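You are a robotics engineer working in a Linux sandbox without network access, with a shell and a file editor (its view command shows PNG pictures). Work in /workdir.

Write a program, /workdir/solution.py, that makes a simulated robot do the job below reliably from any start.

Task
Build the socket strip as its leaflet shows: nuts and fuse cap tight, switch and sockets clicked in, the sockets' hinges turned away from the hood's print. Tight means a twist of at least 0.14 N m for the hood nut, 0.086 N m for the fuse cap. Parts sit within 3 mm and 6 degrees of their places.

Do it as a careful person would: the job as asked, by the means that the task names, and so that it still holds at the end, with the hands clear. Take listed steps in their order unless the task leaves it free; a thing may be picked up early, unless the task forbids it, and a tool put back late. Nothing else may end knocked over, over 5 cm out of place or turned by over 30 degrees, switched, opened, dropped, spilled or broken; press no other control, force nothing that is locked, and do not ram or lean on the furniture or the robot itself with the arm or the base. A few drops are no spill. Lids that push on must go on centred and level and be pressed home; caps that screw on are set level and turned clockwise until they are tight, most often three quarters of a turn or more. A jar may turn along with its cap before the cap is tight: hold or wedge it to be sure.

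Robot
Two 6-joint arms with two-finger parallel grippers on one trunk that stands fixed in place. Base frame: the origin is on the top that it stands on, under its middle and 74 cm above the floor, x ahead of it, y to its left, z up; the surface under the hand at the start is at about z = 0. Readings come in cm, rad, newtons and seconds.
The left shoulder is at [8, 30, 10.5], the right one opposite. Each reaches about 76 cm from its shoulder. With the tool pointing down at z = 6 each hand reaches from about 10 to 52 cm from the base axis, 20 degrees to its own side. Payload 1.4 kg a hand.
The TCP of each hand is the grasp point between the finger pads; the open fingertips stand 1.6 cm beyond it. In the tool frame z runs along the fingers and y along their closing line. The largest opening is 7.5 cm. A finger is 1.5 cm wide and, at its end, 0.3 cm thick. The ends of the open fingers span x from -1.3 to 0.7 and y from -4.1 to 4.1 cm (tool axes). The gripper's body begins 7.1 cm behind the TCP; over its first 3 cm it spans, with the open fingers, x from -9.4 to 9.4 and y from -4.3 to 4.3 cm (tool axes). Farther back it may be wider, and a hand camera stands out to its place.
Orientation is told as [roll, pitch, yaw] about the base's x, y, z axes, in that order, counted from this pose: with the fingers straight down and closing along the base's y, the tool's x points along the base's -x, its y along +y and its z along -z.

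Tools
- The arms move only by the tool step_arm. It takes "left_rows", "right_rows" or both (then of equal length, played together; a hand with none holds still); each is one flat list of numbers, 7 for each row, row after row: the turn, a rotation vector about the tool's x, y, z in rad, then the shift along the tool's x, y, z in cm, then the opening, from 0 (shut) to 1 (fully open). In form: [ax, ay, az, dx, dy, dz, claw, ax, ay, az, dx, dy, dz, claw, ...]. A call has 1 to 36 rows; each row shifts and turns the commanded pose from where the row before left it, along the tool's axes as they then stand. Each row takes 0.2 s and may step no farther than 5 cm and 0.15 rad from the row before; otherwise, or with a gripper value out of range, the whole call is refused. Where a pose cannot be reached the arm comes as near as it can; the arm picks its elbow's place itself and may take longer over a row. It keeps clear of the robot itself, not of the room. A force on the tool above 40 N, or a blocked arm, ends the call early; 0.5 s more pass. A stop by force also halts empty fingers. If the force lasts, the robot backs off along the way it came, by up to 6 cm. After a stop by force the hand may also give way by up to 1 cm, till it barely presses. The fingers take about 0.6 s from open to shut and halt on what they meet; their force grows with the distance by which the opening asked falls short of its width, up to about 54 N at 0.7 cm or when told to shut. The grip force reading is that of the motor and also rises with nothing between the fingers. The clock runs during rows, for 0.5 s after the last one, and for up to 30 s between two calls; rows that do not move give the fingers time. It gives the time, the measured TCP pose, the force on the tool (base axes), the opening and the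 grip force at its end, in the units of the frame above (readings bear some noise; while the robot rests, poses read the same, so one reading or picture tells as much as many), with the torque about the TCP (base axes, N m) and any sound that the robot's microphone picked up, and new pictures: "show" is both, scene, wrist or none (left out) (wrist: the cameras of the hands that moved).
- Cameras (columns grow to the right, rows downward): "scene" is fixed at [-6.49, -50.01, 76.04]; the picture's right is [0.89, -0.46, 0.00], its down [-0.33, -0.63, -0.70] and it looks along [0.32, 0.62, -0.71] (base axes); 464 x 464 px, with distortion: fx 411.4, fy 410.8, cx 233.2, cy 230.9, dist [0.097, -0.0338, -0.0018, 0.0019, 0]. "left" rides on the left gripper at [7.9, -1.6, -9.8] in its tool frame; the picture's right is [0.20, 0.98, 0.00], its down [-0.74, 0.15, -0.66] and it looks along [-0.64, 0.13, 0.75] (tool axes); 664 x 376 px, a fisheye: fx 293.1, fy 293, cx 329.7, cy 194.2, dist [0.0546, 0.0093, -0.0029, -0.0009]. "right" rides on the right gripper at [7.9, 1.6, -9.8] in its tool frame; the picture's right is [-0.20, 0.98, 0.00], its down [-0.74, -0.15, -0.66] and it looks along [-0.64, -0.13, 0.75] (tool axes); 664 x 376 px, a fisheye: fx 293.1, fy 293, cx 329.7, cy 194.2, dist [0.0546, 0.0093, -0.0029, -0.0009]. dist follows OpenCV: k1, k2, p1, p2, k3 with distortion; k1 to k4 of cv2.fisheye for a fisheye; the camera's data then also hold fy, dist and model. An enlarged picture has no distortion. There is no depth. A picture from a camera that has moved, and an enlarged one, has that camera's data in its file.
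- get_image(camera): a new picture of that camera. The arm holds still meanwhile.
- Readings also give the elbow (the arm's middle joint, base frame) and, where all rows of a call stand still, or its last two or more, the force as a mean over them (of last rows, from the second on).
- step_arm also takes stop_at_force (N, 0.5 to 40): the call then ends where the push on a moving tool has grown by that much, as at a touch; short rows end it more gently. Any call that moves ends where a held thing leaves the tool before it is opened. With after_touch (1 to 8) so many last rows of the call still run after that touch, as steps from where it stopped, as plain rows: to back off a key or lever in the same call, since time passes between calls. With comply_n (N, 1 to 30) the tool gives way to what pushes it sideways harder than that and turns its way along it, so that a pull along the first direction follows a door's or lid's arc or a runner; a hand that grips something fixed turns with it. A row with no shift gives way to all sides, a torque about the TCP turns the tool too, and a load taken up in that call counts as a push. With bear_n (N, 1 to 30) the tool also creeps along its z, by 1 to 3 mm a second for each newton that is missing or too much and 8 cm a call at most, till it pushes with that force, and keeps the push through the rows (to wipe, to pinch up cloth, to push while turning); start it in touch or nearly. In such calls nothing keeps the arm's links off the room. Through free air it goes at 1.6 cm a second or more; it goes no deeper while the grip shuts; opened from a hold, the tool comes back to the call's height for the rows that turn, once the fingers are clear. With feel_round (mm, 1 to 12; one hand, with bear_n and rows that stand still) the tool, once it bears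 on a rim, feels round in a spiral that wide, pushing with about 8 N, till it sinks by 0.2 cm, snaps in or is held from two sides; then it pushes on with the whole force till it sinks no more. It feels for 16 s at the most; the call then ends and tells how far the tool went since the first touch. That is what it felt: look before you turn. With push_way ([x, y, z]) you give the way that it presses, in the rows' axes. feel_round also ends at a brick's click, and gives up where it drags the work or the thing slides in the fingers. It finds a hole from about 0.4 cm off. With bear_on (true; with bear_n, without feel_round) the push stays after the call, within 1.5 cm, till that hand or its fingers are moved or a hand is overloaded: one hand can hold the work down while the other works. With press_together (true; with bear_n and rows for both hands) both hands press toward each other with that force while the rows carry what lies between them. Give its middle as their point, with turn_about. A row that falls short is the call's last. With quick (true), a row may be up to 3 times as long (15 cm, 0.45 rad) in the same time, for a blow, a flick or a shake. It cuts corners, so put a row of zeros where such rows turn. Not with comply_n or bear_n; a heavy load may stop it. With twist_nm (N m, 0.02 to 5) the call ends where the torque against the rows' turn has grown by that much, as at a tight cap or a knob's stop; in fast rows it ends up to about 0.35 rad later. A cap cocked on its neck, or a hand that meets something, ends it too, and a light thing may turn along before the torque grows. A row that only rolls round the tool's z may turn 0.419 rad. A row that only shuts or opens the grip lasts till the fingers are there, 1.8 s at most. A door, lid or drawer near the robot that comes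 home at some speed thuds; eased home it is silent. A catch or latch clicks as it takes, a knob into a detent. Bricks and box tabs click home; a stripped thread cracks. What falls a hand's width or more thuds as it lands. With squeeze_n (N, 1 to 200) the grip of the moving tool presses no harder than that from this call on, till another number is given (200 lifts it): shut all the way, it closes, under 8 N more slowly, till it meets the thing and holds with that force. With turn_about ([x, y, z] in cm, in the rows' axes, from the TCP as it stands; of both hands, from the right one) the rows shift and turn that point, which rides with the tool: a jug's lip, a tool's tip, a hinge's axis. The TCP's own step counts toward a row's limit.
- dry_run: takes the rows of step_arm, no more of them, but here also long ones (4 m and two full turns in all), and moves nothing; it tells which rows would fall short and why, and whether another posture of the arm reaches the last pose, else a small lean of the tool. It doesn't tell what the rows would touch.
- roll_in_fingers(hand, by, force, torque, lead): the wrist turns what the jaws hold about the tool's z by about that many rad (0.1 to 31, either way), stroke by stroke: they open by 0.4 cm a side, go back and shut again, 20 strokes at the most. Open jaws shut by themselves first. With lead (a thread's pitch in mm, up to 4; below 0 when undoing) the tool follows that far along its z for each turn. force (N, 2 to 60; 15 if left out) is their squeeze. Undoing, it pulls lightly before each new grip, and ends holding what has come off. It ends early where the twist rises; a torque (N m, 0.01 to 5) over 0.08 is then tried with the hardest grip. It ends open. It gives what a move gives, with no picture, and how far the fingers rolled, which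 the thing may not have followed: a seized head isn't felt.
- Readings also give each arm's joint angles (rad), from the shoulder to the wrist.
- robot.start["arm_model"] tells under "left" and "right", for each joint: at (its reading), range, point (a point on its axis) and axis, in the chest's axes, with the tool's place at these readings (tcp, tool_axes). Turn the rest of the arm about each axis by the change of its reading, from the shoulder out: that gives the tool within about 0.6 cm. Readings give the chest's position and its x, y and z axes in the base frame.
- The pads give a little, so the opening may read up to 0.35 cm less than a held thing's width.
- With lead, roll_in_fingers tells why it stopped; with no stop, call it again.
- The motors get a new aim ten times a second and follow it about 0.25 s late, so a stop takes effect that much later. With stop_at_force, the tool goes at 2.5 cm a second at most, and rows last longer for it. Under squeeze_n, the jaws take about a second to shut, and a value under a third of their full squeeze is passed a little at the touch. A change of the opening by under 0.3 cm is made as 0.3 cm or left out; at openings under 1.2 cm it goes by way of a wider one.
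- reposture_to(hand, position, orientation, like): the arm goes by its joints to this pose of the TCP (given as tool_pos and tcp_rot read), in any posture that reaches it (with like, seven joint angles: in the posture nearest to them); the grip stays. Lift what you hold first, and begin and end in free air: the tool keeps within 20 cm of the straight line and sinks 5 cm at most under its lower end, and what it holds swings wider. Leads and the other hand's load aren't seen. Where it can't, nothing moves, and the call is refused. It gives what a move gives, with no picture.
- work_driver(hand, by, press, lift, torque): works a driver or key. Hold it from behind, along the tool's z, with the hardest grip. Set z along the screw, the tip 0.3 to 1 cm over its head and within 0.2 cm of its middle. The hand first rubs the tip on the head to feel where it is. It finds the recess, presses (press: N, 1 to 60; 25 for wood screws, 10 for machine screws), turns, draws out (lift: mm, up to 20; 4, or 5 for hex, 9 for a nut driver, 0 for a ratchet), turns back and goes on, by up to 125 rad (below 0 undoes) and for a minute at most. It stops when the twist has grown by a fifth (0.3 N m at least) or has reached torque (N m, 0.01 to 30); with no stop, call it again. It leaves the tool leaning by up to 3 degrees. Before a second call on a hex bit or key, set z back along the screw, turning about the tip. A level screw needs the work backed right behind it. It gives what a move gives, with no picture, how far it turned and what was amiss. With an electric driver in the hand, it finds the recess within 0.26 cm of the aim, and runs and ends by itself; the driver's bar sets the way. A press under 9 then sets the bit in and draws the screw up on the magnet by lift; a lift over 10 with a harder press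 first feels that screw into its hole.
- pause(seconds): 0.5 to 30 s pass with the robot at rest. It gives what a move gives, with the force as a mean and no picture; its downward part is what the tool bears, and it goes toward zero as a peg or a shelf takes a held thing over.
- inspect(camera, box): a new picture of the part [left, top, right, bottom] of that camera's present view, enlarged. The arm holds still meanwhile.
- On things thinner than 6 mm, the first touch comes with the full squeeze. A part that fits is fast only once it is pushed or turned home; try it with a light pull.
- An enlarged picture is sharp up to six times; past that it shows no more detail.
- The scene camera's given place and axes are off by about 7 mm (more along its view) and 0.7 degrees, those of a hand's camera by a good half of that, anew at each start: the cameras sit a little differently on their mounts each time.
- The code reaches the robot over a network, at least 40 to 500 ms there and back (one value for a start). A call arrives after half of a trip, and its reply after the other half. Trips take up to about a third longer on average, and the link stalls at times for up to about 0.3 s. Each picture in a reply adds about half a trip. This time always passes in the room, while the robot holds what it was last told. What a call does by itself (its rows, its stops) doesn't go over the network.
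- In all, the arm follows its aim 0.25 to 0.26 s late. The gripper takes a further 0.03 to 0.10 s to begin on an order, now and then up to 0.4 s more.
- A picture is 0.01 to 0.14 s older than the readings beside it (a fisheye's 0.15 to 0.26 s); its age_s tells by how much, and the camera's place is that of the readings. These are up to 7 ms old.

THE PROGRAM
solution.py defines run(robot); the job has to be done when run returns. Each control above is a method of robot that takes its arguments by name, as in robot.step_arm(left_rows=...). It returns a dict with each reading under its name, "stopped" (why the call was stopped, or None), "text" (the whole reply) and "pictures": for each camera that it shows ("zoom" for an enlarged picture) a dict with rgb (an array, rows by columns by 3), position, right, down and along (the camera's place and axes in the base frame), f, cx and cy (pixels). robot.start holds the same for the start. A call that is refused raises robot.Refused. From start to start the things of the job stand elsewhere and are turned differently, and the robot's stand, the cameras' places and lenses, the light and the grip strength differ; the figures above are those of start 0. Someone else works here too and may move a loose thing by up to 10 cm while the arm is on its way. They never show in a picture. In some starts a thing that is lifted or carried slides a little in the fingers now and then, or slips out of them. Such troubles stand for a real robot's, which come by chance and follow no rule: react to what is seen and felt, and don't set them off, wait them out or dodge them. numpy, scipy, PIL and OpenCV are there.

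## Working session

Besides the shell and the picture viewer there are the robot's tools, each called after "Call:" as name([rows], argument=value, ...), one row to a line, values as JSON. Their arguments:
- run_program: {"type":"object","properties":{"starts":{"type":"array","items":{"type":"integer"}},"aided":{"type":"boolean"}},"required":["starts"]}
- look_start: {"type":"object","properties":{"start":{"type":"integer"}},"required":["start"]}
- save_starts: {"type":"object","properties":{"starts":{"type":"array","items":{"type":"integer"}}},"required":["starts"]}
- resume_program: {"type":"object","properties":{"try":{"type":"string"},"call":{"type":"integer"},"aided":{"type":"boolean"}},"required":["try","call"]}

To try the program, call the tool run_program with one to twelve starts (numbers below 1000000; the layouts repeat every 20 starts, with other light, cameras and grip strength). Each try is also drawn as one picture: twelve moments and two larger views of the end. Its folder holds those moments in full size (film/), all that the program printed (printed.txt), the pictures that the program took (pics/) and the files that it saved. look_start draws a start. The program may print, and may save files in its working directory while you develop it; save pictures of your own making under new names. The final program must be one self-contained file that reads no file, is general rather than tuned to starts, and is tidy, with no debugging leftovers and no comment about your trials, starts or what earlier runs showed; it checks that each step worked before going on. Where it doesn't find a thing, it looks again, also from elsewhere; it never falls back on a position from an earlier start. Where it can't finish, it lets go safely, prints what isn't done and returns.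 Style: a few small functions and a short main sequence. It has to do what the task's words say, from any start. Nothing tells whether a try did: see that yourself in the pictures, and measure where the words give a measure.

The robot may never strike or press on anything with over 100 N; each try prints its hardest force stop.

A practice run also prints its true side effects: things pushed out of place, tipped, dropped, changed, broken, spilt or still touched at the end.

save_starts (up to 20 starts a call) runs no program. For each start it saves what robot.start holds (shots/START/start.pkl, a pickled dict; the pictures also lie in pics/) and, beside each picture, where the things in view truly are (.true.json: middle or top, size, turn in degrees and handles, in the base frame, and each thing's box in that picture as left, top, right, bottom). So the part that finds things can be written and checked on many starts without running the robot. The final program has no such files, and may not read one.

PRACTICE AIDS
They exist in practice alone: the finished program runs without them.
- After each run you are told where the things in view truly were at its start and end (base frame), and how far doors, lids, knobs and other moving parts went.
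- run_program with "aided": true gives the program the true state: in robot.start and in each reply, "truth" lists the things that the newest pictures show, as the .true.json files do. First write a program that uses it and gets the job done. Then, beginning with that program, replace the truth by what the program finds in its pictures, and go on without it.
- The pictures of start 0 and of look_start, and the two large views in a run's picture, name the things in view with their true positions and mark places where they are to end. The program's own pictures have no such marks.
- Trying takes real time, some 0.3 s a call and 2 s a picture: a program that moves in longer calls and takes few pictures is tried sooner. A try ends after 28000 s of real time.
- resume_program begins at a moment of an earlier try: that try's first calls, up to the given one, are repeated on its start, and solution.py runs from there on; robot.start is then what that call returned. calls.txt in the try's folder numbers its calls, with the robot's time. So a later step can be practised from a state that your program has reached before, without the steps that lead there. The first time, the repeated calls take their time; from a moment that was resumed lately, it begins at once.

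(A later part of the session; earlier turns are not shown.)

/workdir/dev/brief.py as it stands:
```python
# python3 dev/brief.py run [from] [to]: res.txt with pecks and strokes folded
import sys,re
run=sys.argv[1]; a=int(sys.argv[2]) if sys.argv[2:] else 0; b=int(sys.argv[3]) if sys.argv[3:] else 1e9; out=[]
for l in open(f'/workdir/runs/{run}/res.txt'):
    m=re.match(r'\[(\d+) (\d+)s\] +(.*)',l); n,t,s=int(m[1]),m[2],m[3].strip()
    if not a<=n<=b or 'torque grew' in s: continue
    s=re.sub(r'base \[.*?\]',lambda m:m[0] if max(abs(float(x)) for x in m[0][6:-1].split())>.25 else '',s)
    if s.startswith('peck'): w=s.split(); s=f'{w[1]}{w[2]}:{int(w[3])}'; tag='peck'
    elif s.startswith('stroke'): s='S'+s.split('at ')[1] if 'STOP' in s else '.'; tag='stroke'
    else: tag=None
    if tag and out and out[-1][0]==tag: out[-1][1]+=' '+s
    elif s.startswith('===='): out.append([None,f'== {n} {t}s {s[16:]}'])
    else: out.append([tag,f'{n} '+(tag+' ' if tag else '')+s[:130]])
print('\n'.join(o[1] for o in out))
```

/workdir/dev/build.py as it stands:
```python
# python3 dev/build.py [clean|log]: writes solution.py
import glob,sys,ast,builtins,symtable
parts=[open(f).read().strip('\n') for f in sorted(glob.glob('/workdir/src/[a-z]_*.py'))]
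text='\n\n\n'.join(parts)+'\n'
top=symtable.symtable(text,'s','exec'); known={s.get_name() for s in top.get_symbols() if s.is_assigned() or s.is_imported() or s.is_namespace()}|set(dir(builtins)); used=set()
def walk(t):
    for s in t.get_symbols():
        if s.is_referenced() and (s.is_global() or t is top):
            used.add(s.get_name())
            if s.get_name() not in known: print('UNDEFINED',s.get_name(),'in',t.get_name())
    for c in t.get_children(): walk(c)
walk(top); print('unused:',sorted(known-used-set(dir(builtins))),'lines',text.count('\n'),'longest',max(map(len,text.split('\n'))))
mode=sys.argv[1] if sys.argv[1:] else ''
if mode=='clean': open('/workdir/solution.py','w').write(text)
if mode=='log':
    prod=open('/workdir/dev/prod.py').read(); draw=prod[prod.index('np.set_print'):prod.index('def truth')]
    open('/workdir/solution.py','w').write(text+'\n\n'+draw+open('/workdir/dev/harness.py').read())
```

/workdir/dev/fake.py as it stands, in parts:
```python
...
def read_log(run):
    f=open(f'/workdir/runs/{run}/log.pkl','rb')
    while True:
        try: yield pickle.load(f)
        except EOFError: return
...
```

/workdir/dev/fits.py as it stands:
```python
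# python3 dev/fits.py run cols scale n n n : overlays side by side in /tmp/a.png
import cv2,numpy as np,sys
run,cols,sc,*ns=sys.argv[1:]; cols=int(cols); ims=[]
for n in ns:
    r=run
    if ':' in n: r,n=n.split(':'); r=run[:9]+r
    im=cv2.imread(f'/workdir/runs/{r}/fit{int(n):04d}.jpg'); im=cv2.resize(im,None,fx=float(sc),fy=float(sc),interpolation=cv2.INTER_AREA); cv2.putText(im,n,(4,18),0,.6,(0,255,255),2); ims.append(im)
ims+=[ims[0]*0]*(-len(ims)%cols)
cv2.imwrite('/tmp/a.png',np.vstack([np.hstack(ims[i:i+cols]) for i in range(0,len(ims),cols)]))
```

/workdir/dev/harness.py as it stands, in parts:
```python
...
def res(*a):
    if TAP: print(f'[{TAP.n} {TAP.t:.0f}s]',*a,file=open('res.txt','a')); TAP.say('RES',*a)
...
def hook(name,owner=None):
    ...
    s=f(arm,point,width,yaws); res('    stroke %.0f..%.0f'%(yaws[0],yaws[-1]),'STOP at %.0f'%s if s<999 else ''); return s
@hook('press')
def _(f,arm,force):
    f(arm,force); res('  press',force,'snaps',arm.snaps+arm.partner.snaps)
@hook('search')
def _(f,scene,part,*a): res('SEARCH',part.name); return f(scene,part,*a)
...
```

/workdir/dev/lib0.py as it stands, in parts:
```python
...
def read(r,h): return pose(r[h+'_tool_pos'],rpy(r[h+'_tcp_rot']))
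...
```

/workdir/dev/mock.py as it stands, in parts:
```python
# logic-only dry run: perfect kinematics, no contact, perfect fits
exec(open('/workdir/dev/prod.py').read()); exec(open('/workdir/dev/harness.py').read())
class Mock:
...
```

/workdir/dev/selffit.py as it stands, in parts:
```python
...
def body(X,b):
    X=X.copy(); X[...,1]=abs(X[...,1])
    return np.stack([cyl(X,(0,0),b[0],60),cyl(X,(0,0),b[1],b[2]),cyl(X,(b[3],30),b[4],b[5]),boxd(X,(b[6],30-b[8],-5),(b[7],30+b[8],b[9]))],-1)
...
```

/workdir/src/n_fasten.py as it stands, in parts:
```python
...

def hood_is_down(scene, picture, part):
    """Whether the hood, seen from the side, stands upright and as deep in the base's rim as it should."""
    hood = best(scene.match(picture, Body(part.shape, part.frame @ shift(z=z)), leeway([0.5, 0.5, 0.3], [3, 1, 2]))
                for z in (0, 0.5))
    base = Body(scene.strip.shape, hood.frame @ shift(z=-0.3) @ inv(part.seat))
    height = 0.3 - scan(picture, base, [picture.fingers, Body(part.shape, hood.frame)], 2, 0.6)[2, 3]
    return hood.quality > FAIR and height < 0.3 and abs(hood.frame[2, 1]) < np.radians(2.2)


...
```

```bash
cd /workdir && export OMP_NUM_THREADS=1 && cat > /tmp/m.py <<'EOF'
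s=open('/workdir/dev/mock.py').read()
if 'hood_is_down' not in s:
    s=s.replace("    @hook('press')","    @hook('hood_is_down')\n    def _(f,*a): f(*a); return True\n    @hook('press')"); open('/workdir/dev/mock.py','w').write(s)
s=open('/workdir/dev/harness.py').read()
if 'hood_is_down' not in s:
    s=s.replace("@hook('search')","""@hook('hood_is_down')
def _(f,*a):
    ok=f(*a); res('  hood down',ok); return ok
@hook('scan')
def _(f,picture,body,others,axis,reach):
    w=f(picture,body,others,axis,reach)
    if axis==2: res('  rim h%+.0f roll %+.1f'%(30-100*w[2,3],np.degrees(body.frame[2,1])))
    return w
@hook('search')"""); open('/workdir/dev/harness.py','w').write(s)
EOF
python3 /tmp/m.py; (timeout 400 python3 dev/mock.py 13 2>&1 | tail -5); grep -c . /tmp/rp/res.txt; grep "FAIL\|press\|hood" /tmp/rp/res.txt | cut -c1-140 | head -20; python3 dev/build.py log
```

```text
1274.1999999999996 {'step': 471, 'inspect': 98, 'dry': 31}
165
[165 311s] ==== CHECKPOINT hood
[168 317s] pick hood (42.8 30.2 0.0|-88) left cost 0.7 yaw 180 tilt 0 lean 0 to (32.9 29.7 2.2|-87)
[185 352s]   hood down False
[186 352s]   hood down False
[521 1121s]   press 37 snaps 0
[555 1182s]   press 37 snaps 1
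[576 1213s]   press 37 snaps 2
[609 1263s]   press 37 snaps 3
unused: ['_', 'run'] lines 2016 longest 130
```

Call:
run_program(starts=[240,241,244,245,247,248,249,251,252,253,255,259], aided=true)

```text
start 240: the program ran to its end; ended at 1597 s after 644 calls; force stops 0; side effects: none; picture: runs/044_start240/film.png
truly, at the start (base frame, cm): strip base middle [31.3, 8.7, 2.9], turned -88.0 degrees; brown bus bar middle [21.2, 31.3, 0.7], turned 8.0 degrees; green bus bar middle [26.9, 41.9, 0.7], turned 155.0 degrees; blue bus bar middle [12.4, -0.3, 0.7], turned -77.0 degrees; terminal block middle [38.3, 40.4, 0.8], turned 26.0 degrees; strip gland middle [19.3, -2.5, 1.2], turned -101.0 degrees; strip hood middle [40.9, 8.1, 1.9], turned -93.0 degrees; cartridge fuse middle [34.1, 32.5, 2.0], turned -70.0 degrees; hood nut middle [15.8, -17.5, 0.6], turned 98.0 degrees; hood nut middle [18.2, 16.7, 0.6], turned -29.0 degrees; snap-in socket middle [21.5, -16.2, 1.8], turned 88.0 degrees; snap-in socket middle [31.3, -14.9, 1.8], turned 122.0 degrees; snap-in socket middle [39.4, -18.5, 1.8], turned -104.0 degrees; rocker switch middle [40.7, 29.2, 1.4], turned -117.0 degrees; fuse cap middle [19.3, -8.6, 0.8], turned -79.0 degrees; rail nut middle [40.3, -30.5, 0.9], turned -90.0 degrees
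truly, at the end (base frame, cm): strip base middle [32.5, 8.7, 2.9], turned -83.0 degrees; brown bus bar middle [31.0, 4.3, 1.0], turned 97.0 degrees; green bus bar middle [33.0, 4.5, 1.0], turned 97.0 degrees; terminal block middle [31.7, 14.8, 1.1], turned -83.0 degrees; strip hood middle [32.5, 8.6, 2.2], turned -83.0 degrees; cartridge fuse middle [31.4, 18.1, 4.0], turned 64.0 degrees; hood nut middle [31.0, 21.6, 4.7], turned 121.0 degrees; hood nut middle [34.1, -5.2, 4.7], turned -100.0 degrees; snap-in socket middle [33.8, -1.1, 3.5], turned -84.0 degrees; snap-in socket middle [33.1, 4.5, 3.5], turned -84.0 degrees; snap-in socket middle [32.4, 10.0, 3.5], turned -84.0 degrees; rocker switch middle [31.8, 14.8, 3.8], turned -83.0 degrees; fuse cap middle [31.4, 18.0, 5.1], turned -89.0 degrees; mounting rail middle [29.8, -37.0, 0.4], turned 0.0 degrees; slide-in gland middle [33.0, -30.5, 1.2], turned -90.0 degrees; earth bar middle [26.3, -27.5, 1.1], turned -90.0 degrees
truly, parts that move: socket lid turns from 0 (shut) to 115 (open) degrees: -0 at the start, -0 to -0 on the way, -0 at the end
The socket strip is built.

start 241: the program ran to its end; ended at 1615 s after 659 calls; force stops 0; side effects: none; picture: runs/044_start241/film.png
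truly, at the start (base frame, cm): strip base middle [33.9, 15.4, 2.9], turned -88.0 degrees; brown bus bar middle [21.5, 36.0, 0.7], turned 18.0 degrees; green bus bar middle [49.4, 41.6, 0.7], turned 160.0 degrees; blue bus bar middle [29.7, 41.6, 0.7], turned -176.0 degrees; terminal block middle [24.0, 21.5, 0.8], turned 105.0 degrees; strip gland middle [21.6, 5.7, 1.2], turned 4.0 degrees; strip hood middle [43.3, 11.5, 1.9], turned -90.0 degrees; cartridge fuse middle [52.4, 21.5, 2.0], turned -77.0 degrees; hood nut middle [10.4, 2.7, 0.6], turned -179.0 degrees; hood nut middle [15.5, 17.1, 0.6], turned 116.0 degrees; snap-in socket middle [41.2, -11.9, 1.8], turned 130.0 degrees; snap-in socket middle [27.1, -16.4, 1.8], turned -16.0 degrees; snap-in socket middle [50.6, 14.0, 1.8], turned 14.0 degrees; rocker switch middle [30.5, -9.0, 1.4], turned 12.0 degrees; fuse cap middle [51.7, -5.8, 0.8], turned -51.0 degrees; rail nut middle [40.3, -30.5, 0.9], turned -90.0 degrees
truly, at the end (base frame, cm): strip base middle [32.5, 15.2, 2.9], turned -86.0 degrees; brown bus bar middle [30.9, 10.8, 1.0], turned 94.0 degrees; green bus bar middle [32.9, 11.0, 1.0], turned 94.0 degrees; blue bus bar middle [34.8, 11.2, 1.0], turned 94.0 degrees; terminal block middle [32.0, 21.4, 1.1], turned 94.0 degrees; strip hood middle [32.5, 15.2, 2.2], turned -86.0 degrees; hood nut middle [33.6, 1.3, 4.7], turned -108.0 degrees; hood nut middle [31.5, 28.2, 4.7], turned -22.0 degrees; snap-in socket middle [32.9, 11.0, 3.5], turned -86.0 degrees; snap-in socket middle [32.5, 16.6, 3.5], turned -86.0 degrees; snap-in socket middle [33.4, 5.5, 3.5], turned -86.0 degrees; rocker switch middle [32.1, 21.4, 3.8], turned -87.0 degrees; fuse cap middle [31.8, 24.6, 5.1], turned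 -26.0 degrees; mounting rail middle [29.8, -37.0, 0.4], turned 0.0 degrees; slide-in gland middle [33.0, -30.5, 1.2], turned -90.0 degrees; earth bar middle [26.3, -27.5, 1.1], turned -90.0 degrees
truly, parts that move: socket lid turns from 0 (shut) to 115 (open) degrees: -0 at the start, -0 to -0 on the way, -0 at the end
The socket strip is built.

start 244: the program ran to its end; ended at 1610 s after 674 calls; force stops 0; side effects: none; picture: runs/044_start244/film.png
truly, at the start (base frame, cm): strip base middle [31.8, 21.9, 2.9], turned -103.0 degrees; brown bus bar middle [28.2, 44.5, 0.7], turned -4.0 degrees; green bus bar middle [53.3, 39.6, 0.7], turned -93.0 degrees; blue bus bar middle [28.6, 40.4, 0.7], turned 1.0 degrees; terminal block middle [52.4, 25.7, 0.8], turned -65.0 degrees; strip gland middle [48.0, 43.9, 1.2], turned -70.0 degrees; strip hood middle [44.7, 21.4, 1.9], turned -89.0 degrees; cartridge fuse middle [41.0, 44.7, 2.0], turned -91.0 degrees; hood nut middle [19.3, -7.3, 0.6], turned -107.0 degrees; hood nut middle [49.8, 1.3, 0.6], turned 76.0 degrees; snap-in socket middle [24.6, 0.0, 1.8], turned 76.0 degrees; snap-in socket middle [15.8, 3.5, 1.8], turned 177.0 degrees; snap-in socket middle [40.1, -8.3, 1.8], turned 71.0 degrees; rocker switch middle [10.0, 43.6, 1.4], turned -172.0 degrees; fuse cap middle [53.6, 12.9, 0.8], turned -38.0 degrees; rail nut middle [40.3, -20.5, 0.9], turned -90.0 degrees
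truly, at the end (base frame, cm): strip base middle [30.6, 21.5, 2.9], turned -99.0 degrees; brown bus bar middle [28.0, 17.7, 1.0], turned -99.0 degrees; green bus bar middle [30.0, 17.3, 1.0], turned -99.0 degrees; blue bus bar middle [31.9, 17.1, 1.0], turned -99.0 degrees; terminal block middle [31.6, 27.6, 1.1], turned -99.0 degrees; strip gland middle [33.2, 37.7, 1.5], turned 171.0 degrees; strip hood middle [30.6, 21.5, 2.2], turned -99.0 degrees; cartridge fuse middle [32.1, 30.8, 4.0], turned 49.0 degrees; hood nut middle [32.6, 34.4, 4.7], turned 128.0 degrees; hood nut middle [28.4, 7.7, 4.7], turned 51.0 degrees; snap-in socket middle [29.2, 11.8, 3.5], turned -99.0 degrees; snap-in socket middle [30.9, 22.9, 3.5], turned -99.0 degrees; snap-in socket middle [30.0, 17.4, 3.5], turned -99.0 degrees; rocker switch middle [31.6, 27.7, 3.8], turned -98.0 degrees; fuse cap middle [32.1, 30.8, 5.1], turned -147.0 degrees; socket lid middle [30.7, 22.9, 5.2], turned to -0.0 degrees (shut 0.0, open 115.0)
truly, parts that move: socket lid turns from 0 (shut) to 115 (open) degrees: -0 at the start, -0 to -0 on the way, -0 at the end
block: the left hand does not get to its grip
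The socket strip is built.

start 245: the program ran to its end; ended at 1515 s after 643 calls; force stops 0; side effects: none; picture: runs/044_start245/film.png
truly, at the start (base frame, cm): strip base middle [32.6, 12.3, 2.9], turned -96.0 degrees; brown bus bar middle [27.4, 35.1, 0.7], turned 22.0 degrees; green bus bar middle [53.5, 37.8, 0.7], turned 92.0 degrees; blue bus bar middle [53.5, 13.2, 0.7], turned 91.0 degrees; terminal block middle [28.9, 43.2, 0.8], turned 63.0 degrees; strip gland middle [18.1, 7.3, 1.2], turned 61.0 degrees; strip hood middle [45.3, 10.7, 1.9], turned -86.0 degrees; cartridge fuse middle [46.2, 30.8, 2.0], turned -85.0 degrees; hood nut middle [22.5, -17.4, 0.6], turned 30.0 degrees; hood nut middle [24.1, 14.3, 0.6], turned 106.0 degrees; snap-in socket middle [12.8, -8.2, 1.8], turned 77.0 degrees; snap-in socket middle [51.4, -14.7, 1.8], turned -39.0 degrees; snap-in socket middle [33.3, -13.9, 1.8], turned 74.0 degrees; rocker switch middle [26.4, -11.8, 1.4], turned 78.0 degrees; fuse cap middle [19.1, 21.7, 0.8], turned 51.0 degrees; rail nut middle [40.3, -30.5, 0.9], turned -90.0 degrees
truly, at the end (base frame, cm): strip base middle [32.1, 13.7, 2.9], turned -91.0 degrees; brown bus bar middle [30.1, 9.6, 1.0], turned -91.0 degrees; green bus bar middle [32.1, 9.5, 1.0], turned -91.0 degrees; blue bus bar middle [34.1, 9.5, 1.0], turned 89.0 degrees; terminal block middle [32.3, 19.9, 1.1], turned 89.0 degrees; strip hood middle [32.1, 13.7, 2.2], turned -91.0 degrees; cartridge fuse middle [32.3, 23.1, 4.0], turned -93.0 degrees; hood nut middle [31.9, -0.3, 4.7], turned 91.0 degrees; hood nut middle [32.4, 26.7, 4.7], turned -80.0 degrees; snap-in socket middle [32.1, 9.5, 3.5], turned -91.0 degrees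; snap-in socket middle [32.2, 15.1, 3.5], turned -91.0 degrees; snap-in socket middle [32.0, 3.9, 3.5], turned -92.0 degrees; rocker switch middle [32.2, 19.9, 3.8], turned -91.0 degrees; fuse cap middle [32.3, 23.1, 5.1], turned 80.0 degrees; mounting rail middle [29.8, -37.0, 0.4], turned 0.0 degrees; slide-in gland middle [33.0, -30.5, 1.2], turned -90.0 degrees
truly, parts that move: socket lid turns from 0 (shut) to 115 (open) degrees: -0 at the start, -0 to -0 on the way, -0 at the end
switch: the arm was stopped on its way
The socket strip is built.

start 247: the program ran to its end; ended at 1801 s after 700 calls; force stops 0; side effects: none; picture: runs/044_start247/film.png
truly, at the start (base frame, cm): strip base middle [32.5, 13.1, 2.9], turned -96.0 degrees; brown bus bar middle [36.0, 41.4, 0.7], turned -119.0 degrees; green bus bar middle [49.3, 40.1, 0.7], turned 13.0 degrees; blue bus bar middle [21.2, 34.0, 0.7], turned 13.0 degrees; terminal block middle [13.4, -5.4, 0.8], turned -16.0 degrees; strip gland middle [22.5, 19.8, 1.2], turned 58.0 degrees; strip hood middle [44.2, 10.9, 1.9], turned -89.0 degrees; cartridge fuse middle [44.4, 30.7, 2.0], turned -100.0 degrees; hood nut middle [18.1, 3.5, 0.6], turned 54.0 degrees; hood nut middle [20.0, 12.6, 0.6], turned 119.0 degrees; snap-in socket middle [38.8, -9.7, 1.8], turned -167.0 degrees; snap-in socket middle [53.1, -17.9, 1.8], turned 68.0 degrees; snap-in socket middle [1.8, -11.6, 1.8], turned -110.0 degrees; rocker switch middle [16.4, -13.0, 1.4], turned 53.0 degrees; fuse cap middle [47.4, -11.4, 0.8], turned -54.0 degrees; rail nut middle [40.3, -30.5, 0.9], turned -90.0 degrees
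truly, at the end (base frame, cm): strip base middle [32.8, 14.4, 2.9], turned -89.0 degrees; brown bus bar middle [30.8, 10.2, 1.0], turned 91.0 degrees; green bus bar middle [32.9, 10.2, 1.0], turned -89.0 degrees; blue bus bar middle [34.8, 10.2, 1.0], turned 91.0 degrees; strip gland middle [32.4, 30.8, 1.5], turned -179.0 degrees; strip hood middle [32.7, 14.4, 2.2], turned -89.0 degrees; cartridge fuse middle [32.5, 23.9, 4.0], turned 89.0 degrees; hood nut middle [33.0, 0.4, 4.7], turned -166.0 degrees; hood nut middle [32.5, 27.4, 4.7], turned 2.0 degrees; snap-in socket middle [32.9, 10.2, 3.5], turned -89.0 degrees; snap-in socket middle [32.8, 15.8, 3.5], turned -89.0 degrees; snap-in socket middle [33.1, 4.6, 3.5], turned -89.0 degrees; rocker switch middle [32.6, 20.6, 3.8], turned -89.0 degrees; fuse cap middle [32.6, 23.8, 5.1], turned -131.0 degrees; mounting rail middle [29.8, -37.0, 0.4], turned 0.0 degrees; slide-in gland middle [33.0, -30.5, 1.2], turned -90.0 degrees
truly, parts that move: socket lid turns from 0 (shut) to 115 (open) degrees: -0 at the start, -0 to -0 on the way, -0 at the end
socket: the right fingers missed their grip
socket: the left fingers missed their grip
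The socket strip is built.

start 248: the program ran to its end; ended at 1229 s after 558 calls; force stops 0; side effects: none; picture: runs/044_start248/film.png
truly, at the start (base frame, cm): strip base middle [32.8, 29.9, 2.9], turned -90.0 degrees; brown bus bar middle [31.9, 55.6, 0.7], turned 8.0 degrees; green bus bar middle [28.8, 59.5, 0.7], turned 0.0 degrees; blue bus bar middle [23.1, 50.9, 0.7], turned -5.0 degrees; terminal block middle [13.6, 41.9, 0.8], turned 116.0 degrees; strip gland middle [15.5, 26.2, 1.2], turned 17.0 degrees; strip hood middle [47.6, 30.7, 1.9], turned -90.0 degrees; cartridge fuse middle [44.1, 53.2, 2.0], turned -88.0 degrees; hood nut middle [17.5, -0.6, 0.6], turned -118.0 degrees; hood nut middle [45.6, 4.2, 0.6], turned 142.0 degrees; snap-in socket middle [12.7, 8.0, 1.8], turned -140.0 degrees; snap-in socket middle [37.7, 7.0, 1.8], turned -174.0 degrees; snap-in socket middle [21.9, 14.8, 1.8], turned 84.0 degrees; rocker switch middle [37.6, 63.5, 1.4], turned -108.0 degrees; fuse cap middle [17.7, 32.1, 0.8], turned 5.0 degrees; breaker box cover middle [45.2, -34.0, 3.8], turned -90.0 degrees
truly, at the end (base frame, cm): strip base middle [32.5, 30.3, 2.9], turned -90.0 degrees; brown bus bar middle [30.5, 26.1, 1.0], turned -90.0 degrees; green bus bar middle [32.5, 26.1, 1.0], turned -90.0 degrees; blue bus bar middle [34.5, 26.1, 1.0], turned -90.0 degrees; terminal block middle [32.5, 36.5, 1.1], turned -90.0 degrees; strip gland middle [32.4, 46.7, 1.5], turned -180.0 degrees; strip hood middle [38.0, 29.8, 2.7], turned -94.0 degrees; cartridge fuse middle [44.1, 53.2, 2.0], turned -88.0 degrees; hood nut middle [17.5, -0.6, 0.6], turned -118.0 degrees; hood nut middle [45.6, 4.2, 0.6], turned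 142.0 degrees; snap-in socket middle [12.7, 8.0, 1.8], turned -140.0 degrees; snap-in socket middle [37.7, 7.0, 1.8], turned -174.0 degrees; snap-in socket middle [21.9, 14.8, 1.8], turned 84.0 degrees; rocker switch middle [37.6, 63.5, 1.4], turned -108.0 degrees; fuse cap middle [17.7, 32.1, 0.8], turned 5.0 degrees; breaker box base middle [27.9, -34.0, 4.0], turned -90.0 degrees
truly, parts that move: socket lid turns from 0 (shut) to 115 (open) degrees: -0 at the start, -0 to -0 on the way, -0 at the end
hood: the arm was stopped on its way
hood: the base is not to be seen
hood: the base is not to be seen
hood: the base is not to be seen
hood: the base is not to be seen
Stopped: the hood could not be fitted. Not fitted: hood, nut, nut, fuse, cap, switch, socket, socket, socket

start 249: the program ran to its end; ended at 1641 s after 667 calls; force stops 0; side effects: none; picture: runs/044_start249/film.png
truly, at the start (base frame, cm): strip base middle [33.6, 31.6, 2.9], turned -95.0 degrees; brown bus bar middle [35.7, 61.9, 0.7], turned 108.0 degrees; green bus bar middle [13.2, 49.1, 0.7], turned 81.0 degrees; blue bus bar middle [30.2, 52.0, 0.7], turned 4.0 degrees; terminal block middle [12.1, 37.2, 0.8], turned -1.0 degrees; strip gland middle [45.7, 59.7, 1.2], turned 39.0 degrees; strip hood middle [46.5, 26.1, 1.9], turned -97.0 degrees; cartridge fuse middle [43.6, 49.7, 2.0], turned -78.0 degrees; hood nut middle [22.6, 42.3, 0.6], turned -72.0 degrees; hood nut middle [12.0, 23.0, 0.6], turned 19.0 degrees; snap-in socket middle [13.6, 5.9, 1.8], turned -166.0 degrees; snap-in socket middle [22.6, 6.3, 1.8], turned -55.0 degrees; snap-in socket middle [22.0, 33.0, 1.8], turned 90.0 degrees; rocker switch middle [18.5, 24.5, 1.4],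 turned 132.0 degrees; breaker box cover middle [45.2, -34.0, 3.8], turned -90.0 degrees; scrap tray middle [22.8, 72.0, 1.8], turned -90.0 degrees
truly, at the end (base frame, cm): strip base middle [33.1, 30.9, 2.9], turned -93.0 degrees; brown bus bar middle [30.9, 26.8, 1.0], turned -93.0 degrees; green bus bar middle [32.9, 26.7, 1.0], turned 87.0 degrees; blue bus bar middle [34.9, 26.6, 1.0], turned 87.0 degrees; terminal block middle [33.4, 37.0, 1.1], turned -93.0 degrees; strip gland middle [33.9, 47.2, 1.5], turned 177.0 degrees; strip hood middle [33.1, 30.8, 2.2], turned -93.0 degrees; hood nut middle [33.7, 43.8, 4.7], turned 128.0 degrees; hood nut middle [32.5, 16.9, 4.7], turned -179.0 degrees; snap-in socket middle [33.3, 32.2, 3.5], turned -93.0 degrees; snap-in socket middle [33.0, 26.6, 3.5], turned -92.0 degrees; snap-in socket middle [32.8, 21.0, 3.5], turned -93.0 degrees; rocker switch middle [33.4, 37.0, 3.8], turned -94.0 degrees; fuse cap middle [33.6, 40.3, 5.1], turned 116.0 degrees; socket lid middle [33.1, 32.2, 5.2], turned to -0.0 degrees (shut 0.0, open 115.0); socket lid middle [32.8, 26.7, 5.2], turned to -0.0 degrees (shut 0.0, open 115.0)
truly, parts that move: socket lid turns from 0 (shut) to 115 (open) degrees: -0 at the start, -0 to -0 on the way, -0 at the end; socket lid turns from 0 (shut) to 115 (open) degrees: -0 at the start, -0 to -0 on the way, -0 at the end; socket lid turns from 0 (shut) to 115 (open) degrees: -0 at the start, -0 to -0 on the way, -0 at the end; socket lid turns from 0 (shut) to 115 (open) degrees: -0 at the start, -0 to -0 on the way, -0 at the end; socket lid turns from 0 (shut) to 115 (open) degrees: -0 at the start, -0 to -0 on the way, -0 at the end; socket lid turns from 0 (shut) to 115 (open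) degrees: -0 at the start, -0 to -0 on the way, -0 at the end; socket lid turns from 0 (shut) to 115 (open) degrees: -0 at the start, -0 to -0 on the way, -0 at the end; socket lid turns from 0 (shut) to 115 (open) degrees: -0 at the start, -0 to -0 on the way, -0 at the end
The socket strip is built.

start 251: the program ran to its end; ended at 1686 s after 702 calls; force stops 0; side effects: none; picture: runs/044_start251/film.png
truly, at the start (base frame, cm): strip base middle [31.8, 11.5, 2.9], turned -90.0 degrees; brown bus bar middle [29.4, 43.8, 0.7], turned -180.0 degrees; green bus bar middle [25.4, 38.7, 0.7], turned -175.0 degrees; blue bus bar middle [15.0, 23.5, 0.7], turned 111.0 degrees; terminal block middle [35.2, 32.8, 0.8], turned 133.0 degrees; strip gland middle [48.3, 41.1, 1.2], turned 104.0 degrees; strip hood middle [43.3, 11.5, 1.9], turned -90.0 degrees; cartridge fuse middle [43.3, 34.0, 2.0], turned -90.0 degrees; hood nut middle [52.2, -4.7, 0.6], turned 167.0 degrees; hood nut middle [46.8, -7.2, 0.6], turned 80.0 degrees; snap-in socket middle [13.4, -8.0, 1.8], turned -177.0 degrees; snap-in socket middle [17.0, -15.7, 1.8], turned -119.0 degrees; snap-in socket middle [40.1, -17.2, 1.8], turned 152.0 degrees; rocker switch middle [50.5, 9.5, 1.4], turned 123.0 degrees; fuse cap middle [24.4, -4.2, 0.8], turned 126.0 degrees; rail nut middle [40.3, -30.5, 0.9], turned -90.0 degrees
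truly, at the end (base frame, cm): strip base middle [31.2, 11.2, 2.9], turned -87.0 degrees; brown bus bar middle [29.4, 6.9, 1.0], turned 93.0 degrees; green bus bar middle [31.4, 7.0, 1.0], turned 93.0 degrees; terminal block middle [30.8, 17.4, 1.1], turned 93.0 degrees; strip gland middle [30.3, 27.6, 1.5], turned -177.0 degrees; strip hood middle [31.1, 11.2, 2.2], turned -87.0 degrees; cartridge fuse middle [30.6, 20.6, 4.0], turned -119.0 degrees; hood nut middle [31.9, -2.8, 4.7], turned 16.0 degrees; hood nut middle [30.5, 24.2, 4.7], turned -19.0 degrees; snap-in socket middle [31.5, 7.0, 3.5], turned -87.0 degrees; snap-in socket middle [31.8, 1.4, 3.5], turned -86.0 degrees; snap-in socket middle [31.2, 12.6, 3.5], turned -87.0 degrees; rocker switch middle [30.8, 17.4, 3.8], turned -88.0 degrees; fuse cap middle [30.7, 20.6, 5.1], turned -42.0 degrees; mounting rail middle [29.8, -37.0, 0.4], turned 0.0 degrees; slide-in gland middle [33.0, -30.5, 1.2], turned -90.0 degrees
truly, parts that move: socket lid turns from 0 (shut) to 115 (open) degrees: -0 at the start, -0 to -0 on the way, -0 at the end
The socket strip is built.

start 252: the program ran to its end; ended at 1598 s after 664 calls; force stops 0; side effects: none; picture: runs/044_start252/film.png
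truly, at the start (base frame, cm): strip base middle [31.0, 28.4, 2.9], turned 106.0 degrees; brown bus bar middle [28.8, 55.5, 0.7], turned 0.0 degrees; green bus bar middle [42.6, 60.1, 0.7], turned -6.0 degrees; blue bus bar middle [16.6, 52.7, 0.7], turned -71.0 degrees; terminal block middle [30.3, 50.9, 0.8], turned 32.0 degrees; strip gland middle [9.6, 45.4, 1.2], turned -16.0 degrees; strip hood middle [43.3, 31.5, 1.9], turned -90.0 degrees; cartridge fuse middle [41.6, 51.1, 2.0], turned -104.0 degrees; hood nut middle [53.3, 27.9, 0.6], turned -160.0 degrees; hood nut middle [53.6, 19.1, 0.6], turned -82.0 degrees; snap-in socket middle [17.6, 31.8, 1.8], turned 159.0 degrees; snap-in socket middle [14.0, 20.0, 1.8], turned -178.0 degrees; snap-in socket middle [30.8, 6.8, 1.8], turned -105.0 degrees; rocker switch middle [12.1, 6.5, 1.4], turned -91.0 degrees; fuse cap middle [47.4, 11.9, 0.8], turned 152.0 degrees; breaker box cover middle [45.2, -34.0, 3.8], turned -90.0 degrees
truly, at the end (base frame, cm): strip base middle [30.7, 28.3, 2.9], turned 107.0 degrees; brown bus bar middle [31.4, 32.9, 1.0], turned -73.0 degrees; green bus bar middle [29.5, 32.3, 1.0], turned -73.0 degrees; blue bus bar middle [27.6, 31.7, 1.0], turned 107.0 degrees; terminal block middle [32.5, 22.4, 1.1], turned -73.0 degrees; strip gland middle [35.5, 12.7, 1.5], turned 17.0 degrees; strip hood middle [30.7, 28.4, 2.2], turned 107.0 degrees; cartridge fuse middle [33.4, 19.3, 4.0], turned -164.0 degrees; hood nut middle [26.5, 41.7, 4.7], turned -59.0 degrees; hood nut middle [34.5, 15.9, 4.7], turned 165.0 degrees; snap-in socket middle [29.3, 32.3, 3.5], turned 107.0 degrees; snap-in socket middle [27.7, 37.7, 3.5], turned 107.0 degrees; snap-in socket middle [31.0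, 27.0, 3.5], turned 107.0 degrees; rocker switch middle [32.5, 22.4, 3.8], turned 107.0 degrees; fuse cap middle [33.5, 19.4, 5.1], turned 126.0 degrees; socket lid middle [27.9, 37.7, 5.2], turned to -0.0 degrees (shut 0.0, open 115.0)
truly, parts that move: socket lid turns from 0 (shut) to 115 (open) degrees: -0 at the start, -0 to -0 on the way, -0 at the end
The socket strip is built.

start 253: the program ran to its end; ended at 1792 s after 722 calls; force stops 0; side effects: none; picture: runs/044_start253/film.png
truly, at the start (base frame, cm): strip base middle [32.9, 29.7, 2.9], turned -87.0 degrees; brown bus bar middle [31.2, 60.1, 0.7], turned -178.0 degrees; green bus bar middle [12.8, 49.8, 0.7], turned -121.0 degrees; blue bus bar middle [52.3, 49.4, 0.7], turned 98.0 degrees; terminal block middle [29.6, 50.0, 0.8], turned 175.0 degrees; strip gland middle [15.6, 25.3, 1.2], turned -63.0 degrees; strip hood middle [42.8, 30.2, 1.9], turned -88.0 degrees; cartridge fuse middle [44.2, 52.6, 2.0], turned -119.0 degrees; hood nut middle [15.1, 30.9, 0.6], turned -69.0 degrees; hood nut middle [51.9, 25.8, 0.6], turned 173.0 degrees; snap-in socket middle [23.0, 13.9, 1.8], turned 80.0 degrees; snap-in socket middle [34.9, 7.9, 1.8], turned -78.0 degrees; snap-in socket middle [46.2, 6.0, 1.8], turned -148.0 degrees; rocker switch middle [23.3, 44.0, 1.4], turned -31.0 degrees; fuse cap middle [22.8, 38.2, 0.8], turned 143.0 degrees; breaker box cover middle [45.2, -34.0, 3.8], turned -90.0 degrees
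truly, at the end (base frame, cm): strip base middle [31.9, 30.4, 2.9], turned -84.0 degrees; brown bus bar middle [30.4, 26.0, 1.0], turned 96.0 degrees; green bus bar middle [32.4, 26.2, 1.0], turned 96.0 degrees; blue bus bar middle [34.4, 26.4, 1.0], turned 96.0 degrees; terminal block middle [31.3, 36.6, 1.1], turned 96.0 degrees; strip gland middle [30.2, 46.7, 1.5], turned -174.0 degrees; strip hood middle [32.0, 30.4, 2.2], turned -84.0 degrees; cartridge fuse middle [30.9, 39.7, 4.0], turned -116.0 degrees; hood nut middle [30.5, 43.3, 4.7], turned 169.0 degrees; hood nut middle [33.5, 16.5, 4.7], turned -75.0 degrees; snap-in socket middle [33.1, 20.7, 3.5], turned -84.0 degrees; snap-in socket middle [31.9, 31.8, 3.5], turned -84.0 degrees; snap-in socket middle [32.5, 26.3, 3.5], turned -84.0 degrees; rocker switch middle [31.3, 36.6, 3.8], turned -84.0 degrees; fuse cap middle [30.9, 39.7, 5.1], turned 112.0 degrees; socket lid middle [31.7, 31.8, 5.2], turned to -0.0 degrees (shut 0.0, open 115.0)
truly, parts that move: socket lid turns from 0 (shut) to 115 (open) degrees: -0 at the start, -0 to -0 on the way, -0 at the end
nut: the arm was stopped on its way
The socket strip is built.

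start 255: the program ran to its end; ended at 854 s after 394 calls; force stops 0; side effects: none; picture: runs/044_start255/film.png
truly, at the start (base frame, cm): strip base middle [31.2, 21.4, 2.9], turned -78.0 degrees; brown bus bar middle [12.5, 42.4, 0.7], turned 102.0 degrees; green bus bar middle [36.1, 49.5, 0.7], turned 12.0 degrees; blue bus bar middle [25.4, 42.8, 0.7], turned 175.0 degrees; terminal block middle [18.0, 14.3, 0.8], turned -124.0 degrees; strip gland middle [50.8, 42.0, 1.2], turned 177.0 degrees; strip hood middle [45.7, 18.1, 1.9], turned -101.0 degrees; cartridge fuse middle [42.5, 43.2, 2.0], turned -60.0 degrees; hood nut middle [44.0, -1.9, 0.6], turned 110.0 degrees; hood nut middle [21.1, 8.6, 0.6], turned 43.0 degrees; snap-in socket middle [13.2, 2.6, 1.8], turned -22.0 degrees; snap-in socket middle [22.6, 0.7, 1.8], turned 88.0 degrees; snap-in socket middle [36.9, -3.0, 1.8], turned -94.0 degrees; rocker switch middle [25.1, -7.0, 1.4], turned -20.0 degrees; fuse cap middle [29.4, 0.0, 0.8], turned -30.0 degrees; rail nut middle [40.3, -20.5, 0.9], turned -90.0 degrees
truly, at the end (base frame, cm): strip base middle [30.9, 21.6, 2.9], turned -78.0 degrees; brown bus bar middle [29.8, 17.1, 1.0], turned -78.0 degrees; green bus bar middle [31.7, 17.5, 1.0], turned -78.0 degrees; blue bus bar middle [33.7, 17.9, 1.0], turned 102.0 degrees; strip hood middle [30.9, 21.6, 2.2], turned -78.0 degrees; cartridge fuse middle [42.5, 43.2, 2.0], turned -60.0 degrees; hood nut middle [44.0, -1.9, 0.6], turned 110.0 degrees; hood nut middle [21.1, 8.6, 0.6], turned 43.0 degrees; snap-in socket middle [13.2, 2.6, 1.8], turned -22.0 degrees; snap-in socket middle [22.6, 0.7, 1.8], turned 88.0 degrees; snap-in socket middle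 [36.9, -3.0, 1.8], turned -94.0 degrees; rocker switch middle [25.1, -7.0, 1.4], turned -20.0 degrees; fuse cap middle [29.4, 0.0, 0.8], turned -30.0 degrees; breaker box base middle [27.9, -44.0, 4.0], turned -90.0 degrees; mounting rail middle [29.8, -27.0, 0.4], turned 0.0 degrees; slide-in gland middle [33.0, -20.5, 1.2], turned -90.0 degrees
truly, parts that move: socket lid turns from 0 (shut) to 115 (open) degrees: -0 at the start, -0 to -0 on the way, -0 at the end
nut: the nut cannot be brought to hand
nut: the nut cannot be brought to hand
nut: the nut cannot be brought to hand
nut: the nut cannot be brought to hand
nut: the nut cannot be brought to hand
Stopped: the nut could not be fitted. Not fitted: nut, nut, fuse, cap, switch, socket, socket, socket

start 259: the program ran to its end; ended at 1890 s after 796 calls; force stops 0; side effects: none; picture: runs/044_start259/film.png
truly, at the start (base frame, cm): strip base middle [26.6, 6.3, 2.9], turned -90.0 degrees; brown bus bar middle [23.1, 30.9, 0.7], turned -3.0 degrees; green bus bar middle [26.0, 35.2, 0.7], turned 0.0 degrees; blue bus bar middle [5.0, 16.2, 0.7], turned 154.0 degrees; terminal block middle [17.3, 0.0, 0.8], turned -137.0 degrees; strip gland middle [45.6, 4.1, 1.2], turned 111.0 degrees; strip hood middle [38.3, 6.5, 1.9], turned -90.0 degrees; cartridge fuse middle [47.4, 27.9, 2.0], turned -73.0 degrees; hood nut middle [7.8, -0.6, 0.6], turned -134.0 degrees; snap-in socket middle [18.5, -22.4, 1.8], turned 177.0 degrees; snap-in socket middle [16.2, -13.9, 1.8], turned -93.0 degrees; snap-in socket middle [45.0, -17.8, 1.8], turned 146.0 degrees; rocker switch middle [41.4, 25.6, 1.4], turned 100.0 degrees; fuse cap middle [20.0, 9.5, 0.8], turned -175.0 degrees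; rail nut middle [35.3, -29.5, 0.9], turned -90.0 degrees; cover nut middle [41.3, -32.5, 0.7], turned -90.0 degrees
truly, at the end (base frame, cm): strip base middle [26.2, 5.9, 2.9], turned -90.0 degrees; brown bus bar middle [24.3, 1.6, 1.0], turned -90.0 degrees; green bus bar middle [26.2, 1.6, 1.0], turned -90.0 degrees; strip gland middle [26.2, 22.3, 1.5], turned -180.0 degrees; strip hood middle [26.2, 5.8, 2.2], turned -90.0 degrees; cartridge fuse middle [26.2, 15.2, 4.0], turned 119.0 degrees; hood nut middle [26.1, 18.9, 4.7], turned -166.0 degrees; hood nut middle [26.3, -8.1, 4.7], turned 126.0 degrees; snap-in socket middle [26.3, 1.7, 3.5], turned -89.0 degrees; snap-in socket middle [26.3, -3.9, 3.5], turned -89.0 degrees; snap-in socket middle [26.3, 7.3, 3.5], turned -90.0 degrees; rocker switch middle [26.1, 12.0, 3.8], turned -89.0 degrees; fuse cap middle [26.2, 15.3, 5.1], turned -154.0 degrees; slide-in gland middle [28.0, -35.5, 1.2], turned -90.0 degrees; slide-in gland middle [28.0, -29.5, 1.2], turned -90.0 degrees; earth bar middle [21.3, -32.5, 1.1], turned -90.0 degrees
truly, parts that move: socket lid turns from 0 (shut) to 115 (open) degrees: -0 at the start, -0 to -0 on the way, -0 at the end; socket lid turns from 0 (shut) to 115 (open) degrees: -0 at the start, -0 to -0 on the way, -0 at the end; socket lid turns from 0 (shut) to 115 (open) degrees: -0 at the start, -0 to -0 on the way, -0 at the end; socket lid turns from 0 (shut) to 115 (open) degrees: -0 at the start, -0 to -0 on the way, -0 at the end; socket lid turns from 0 (shut) to 115 (open) degrees: -0 at the start, -0 to -0 on the way, -0 at the end; socket lid turns from 0 (shut) to 115 (open) degrees: -0 at the start, -0 to -0 on the way, -0 at the end; socket lid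 turns from 0 (shut) to 115 (open) degrees: -0 at the start, -0 to -0 on the way, -0 at the end; socket lid turns from 0 (shut) to 115 (open) degrees: -0 at the start, -0 to -0 on the way, -0 at the end
socket: the right fingers missed their grip
socket: the right hand does not get to its grip
The socket strip is built.
```

```bash
cd /workdir; cp solution.py dev/old/solution044.py; rm -rf dev/old/src044; cp -r src dev/old/src044; python3 dev/brief.py 044_start248 | cut -c1-220 | awk '/== .* hood/{p=1} p' | head -30;  python3 dev/brief.py 044_start255 | cut -c1-200 | grep -i "nut" | head -30
```

```text
== 198 446s hood
202 pick hood (47.2 30.6 0.0|-91) left cost 0.8 yaw 0 tilt 0 lean 0 to (32.1 30.5 2.2|-90)
207 grip off (-0 -0 -20|+0.4 -0.3 -0.1) w 5.98
208 ! stopped in row 6 (left hand): the held thing left the tool; the commanded pose is now the measured one
210 FAILURE the arm was stopped on its way
211 SEARCH base
297 FAILURE the base is not to be seen
297 SEARCH base
384 FAILURE the base is not to be seen
384 SEARCH base
471 FAILURE the base is not to be seen
471 SEARCH base
557 FAILURE the base is not to be seen
557 FAILURE the hood could not be fitted
558 END cpu 108
56 SEARCH nut
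61 place nut (43.4 -1.9 0.0|0)
61 SEARCH nut
65 place nut (20.5 8.2 0.0|-3)
== 195 416s nut
199 ELSEWHERE nut (43.4 -1.9 0.0|-0) -> (44.3 -3.8 0.0|-3)
204 ELSEWHERE nut (44.3 -3.8 0.0|-3) -> (43.6 -1.8 0.0|-0)
209 ELSEWHERE nut (43.6 -1.8 0.0|-0) -> (44.3 -3.8 0.0|-2)
214 ELSEWHERE nut (44.3 -3.8 0.0|-2) -> (43.6 -1.9 0.0|0)
219 ELSEWHERE nut (43.6 -1.9 0.0|0) -> (44.3 -3.7 0.0|-2)
224 ELSEWHERE nut (44.3 -3.7 0.0|-2) -> (43.7 -1.9 0.0|0)
229 ELSEWHERE nut (43.7 -1.9 0.0|0) -> (44.3 -3.8 0.0|-3)
229 FAILURE the nut cannot be brought to hand
239 ELSEWHERE nut (44.3 -3.8 0.0|-3) -> (43.7 -1.9 0.0|-1)
244 ELSEWHERE nut (43.7 -1.9 0.0|-1) -> (44.3 -3.8 0.0|-2)
249 ELSEWHERE nut (44.3 -3.8 0.0|-2) -> (43.6 -1.9 0.0|0)
254 ELSEWHERE nut (43.6 -1.9 0.0|0) -> (44.4 -3.7 0.0|-2)
259 ELSEWHERE nut (44.4 -3.7 0.0|-2) -> (43.6 -1.9 0.0|0)
264 ELSEWHERE nut (43.6 -1.9 0.0|0) -> (44.3 -3.8 0.0|-2)
269 ELSEWHERE nut (44.3 -3.8 0.0|-2) -> (43.6 -1.9 0.0|-1)
269 FAILURE the nut cannot be brought to hand
280 ELSEWHERE nut (43.6 -1.9 0.0|-1) -> (44.4 -3.8 0.0|-2)
285 ELSEWHERE nut (44.4 -3.8 0.0|-2) -> (43.6 -1.9 0.0|-0)
290 ELSEWHERE nut (43.6 -1.9 0.0|-0) -> (44.4 -3.8 0.0|-1)
295 ELSEWHERE nut (44.4 -3.8 0.0|-1) -> (43.7 -1.9 0.0|-0)
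300 ELSEWHERE nut (43.7 -1.9 0.0|-0) -> (44.4 -3.8 0.0|-3)
305 ELSEWHERE nut (44.4 -3.8 0.0|-3) -> (43.6 -1.9 0.0|-1)
310 ELSEWHERE nut (43.6 -1.9 0.0|-1) -> (44.4 -3.9 0.0|-1)
310 FAILURE the nut cannot be brought to hand
320 ELSEWHERE nut (44.4 -3.9 0.0|-1) -> (43.7 -2.0 0.0|1)
```

```bash
cd /workdir && grep -n "^\[20[3-9]\]\|^\[21[0-4]\]" runs/044_start248/trace.txt | cut -c1-260; python3 dev/fits.py 044_start255 2 0.9 198 199 203 204; python3 - <<'EOF'
exec(open('/workdir/dev/refit.py').read())
log=read_log('044_start248'); next(log)
for n,nm,k,r in log:
    if 206<=n<=214 and not isinstance(r,str): print(n,nm,[(t['centre'],t['yaw'],t['tilt'],t['foot_top_z']) for t in r.get('truth',[]) if t['name']=='strip hood'])
    if n==208: print(r['text'][:300])
    if n>214: break
EOF
```

```text
326:[203] step_arm {'left_rows': 2} t 460.3 [47.3, 30.83, 3.58] F [1.1, 0.3, 1.4] w 7.41 
327:[204] step_arm {'left_rows': 9} t 462.9 [47.38, 30.84, 3.49] F [-0.3, 0.6, -0.6] w 7.41 
328:[205] step_arm {'left_rows': 1, 'squeeze_n': 30} t 464.6 [47.38, 30.89, 3.49] F [1.1, 0.2, 1.4] w 5.98 
329:[206] step_arm {'left_rows': 10} t 467.5 [47.33, 30.99, 10.1] F [-2.1, 0.7, -3.2] w 5.98 
330:[207]   fit hood q=0.71 n=738 d=[-0.13 -0.   -0.03] [ 0.4 -0.3 -0.1]
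331:[207] RES    grip off (-0 -0 -20|+0.4 -0.3 -0.1) w 5.98
332:[208] step_arm {'left_rows': 11} t 470.6 [31.84, 30.14, 13.2] F [0.5, 0.9, 0.6] w 3.5 stopped in row 6 (left hand): the held thing left the tool; the commanded pose is now the measured one
333:[208] RES    ! stopped in row 6 (left hand): the held thing left the tool; the commanded pose is now the measured one
334:[209] reposture_to {'hand': 'right'} t 471.6 [26.96, -34.98, 20.96] F [1.1, 0.6, 0.2] w 7.5 
335:[210] reposture_to {'hand': 'left'} t 472.7 [31.83, 30.15, 13.19] F [-0.8, -0.1, -0.1] w 0.0 
336:[210] RES FAILURE the arm was stopped on its way
337:[211] step_arm {'left_rows': 1} t 474.0 [31.83, 30.16, 13.19] F [0.1, 0.5, -0.1] w 0.81 
338:[211] RES SEARCH base
339:[212] dry_run {'left_rows': 12} t None None F None w None every row is in reach
340:[213] step_arm {'left_rows': 14} t 478.1 [32.86, 30.21, 16.03] F [-2.9, -1.4, -1.9] w 7.5 
341:[214]   spot base q=0.00 n=0 None
206 step_arm [([47.6, 30.7, 8.5], -90.0, 1, [6.5, 10.5])]
207 inspect [([47.6, 30.7, 8.5], -90.0, 1, [6.5, 10.5])]
208 step_arm [([38.0, 29.8, 2.7], -94.0, 17, [0.0, 5.4])]
t: 470.6
left_tool_pos: [31.84, 30.14, 13.2]
left_tcp_rot: [0.005, 0.016, -1.49]
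left_ft_force: [0.5, 0.9, 0.6]
left_ft_torque: [-0.06, 0.02, -0.04]
left_gripper_width: 3.5
left_grip_force: 0.2
left_joint angles: [0.171, -0.026, 0.0, 1.827, 1.34, 1.587, -1.319]
left_elbow: [7.3, 29.81, 36.89]
right_
209 reposture_to [([38.0, 29.8, 2.7], -94.0, 17, [0.0, 5.4])]
210 reposture_to [([38.0, 29.8, 2.7], -94.0, 17, [0.0, 5.4])]
211 step_arm [([38.0, 29.8, 2.7], -94.0, 17, [0.0, 5.4])]
212 dry_run [([38.0, 29.8, 2.7], -94.0, 17, [0.0, 5.4])]
213 step_arm [([38.0, 29.8, 2.7], -94.0, 17, [0.0, 5.4])]
214 inspect [([38.0, 29.8, 2.7], -94.0, 17, [0.0, 5.4])]
```

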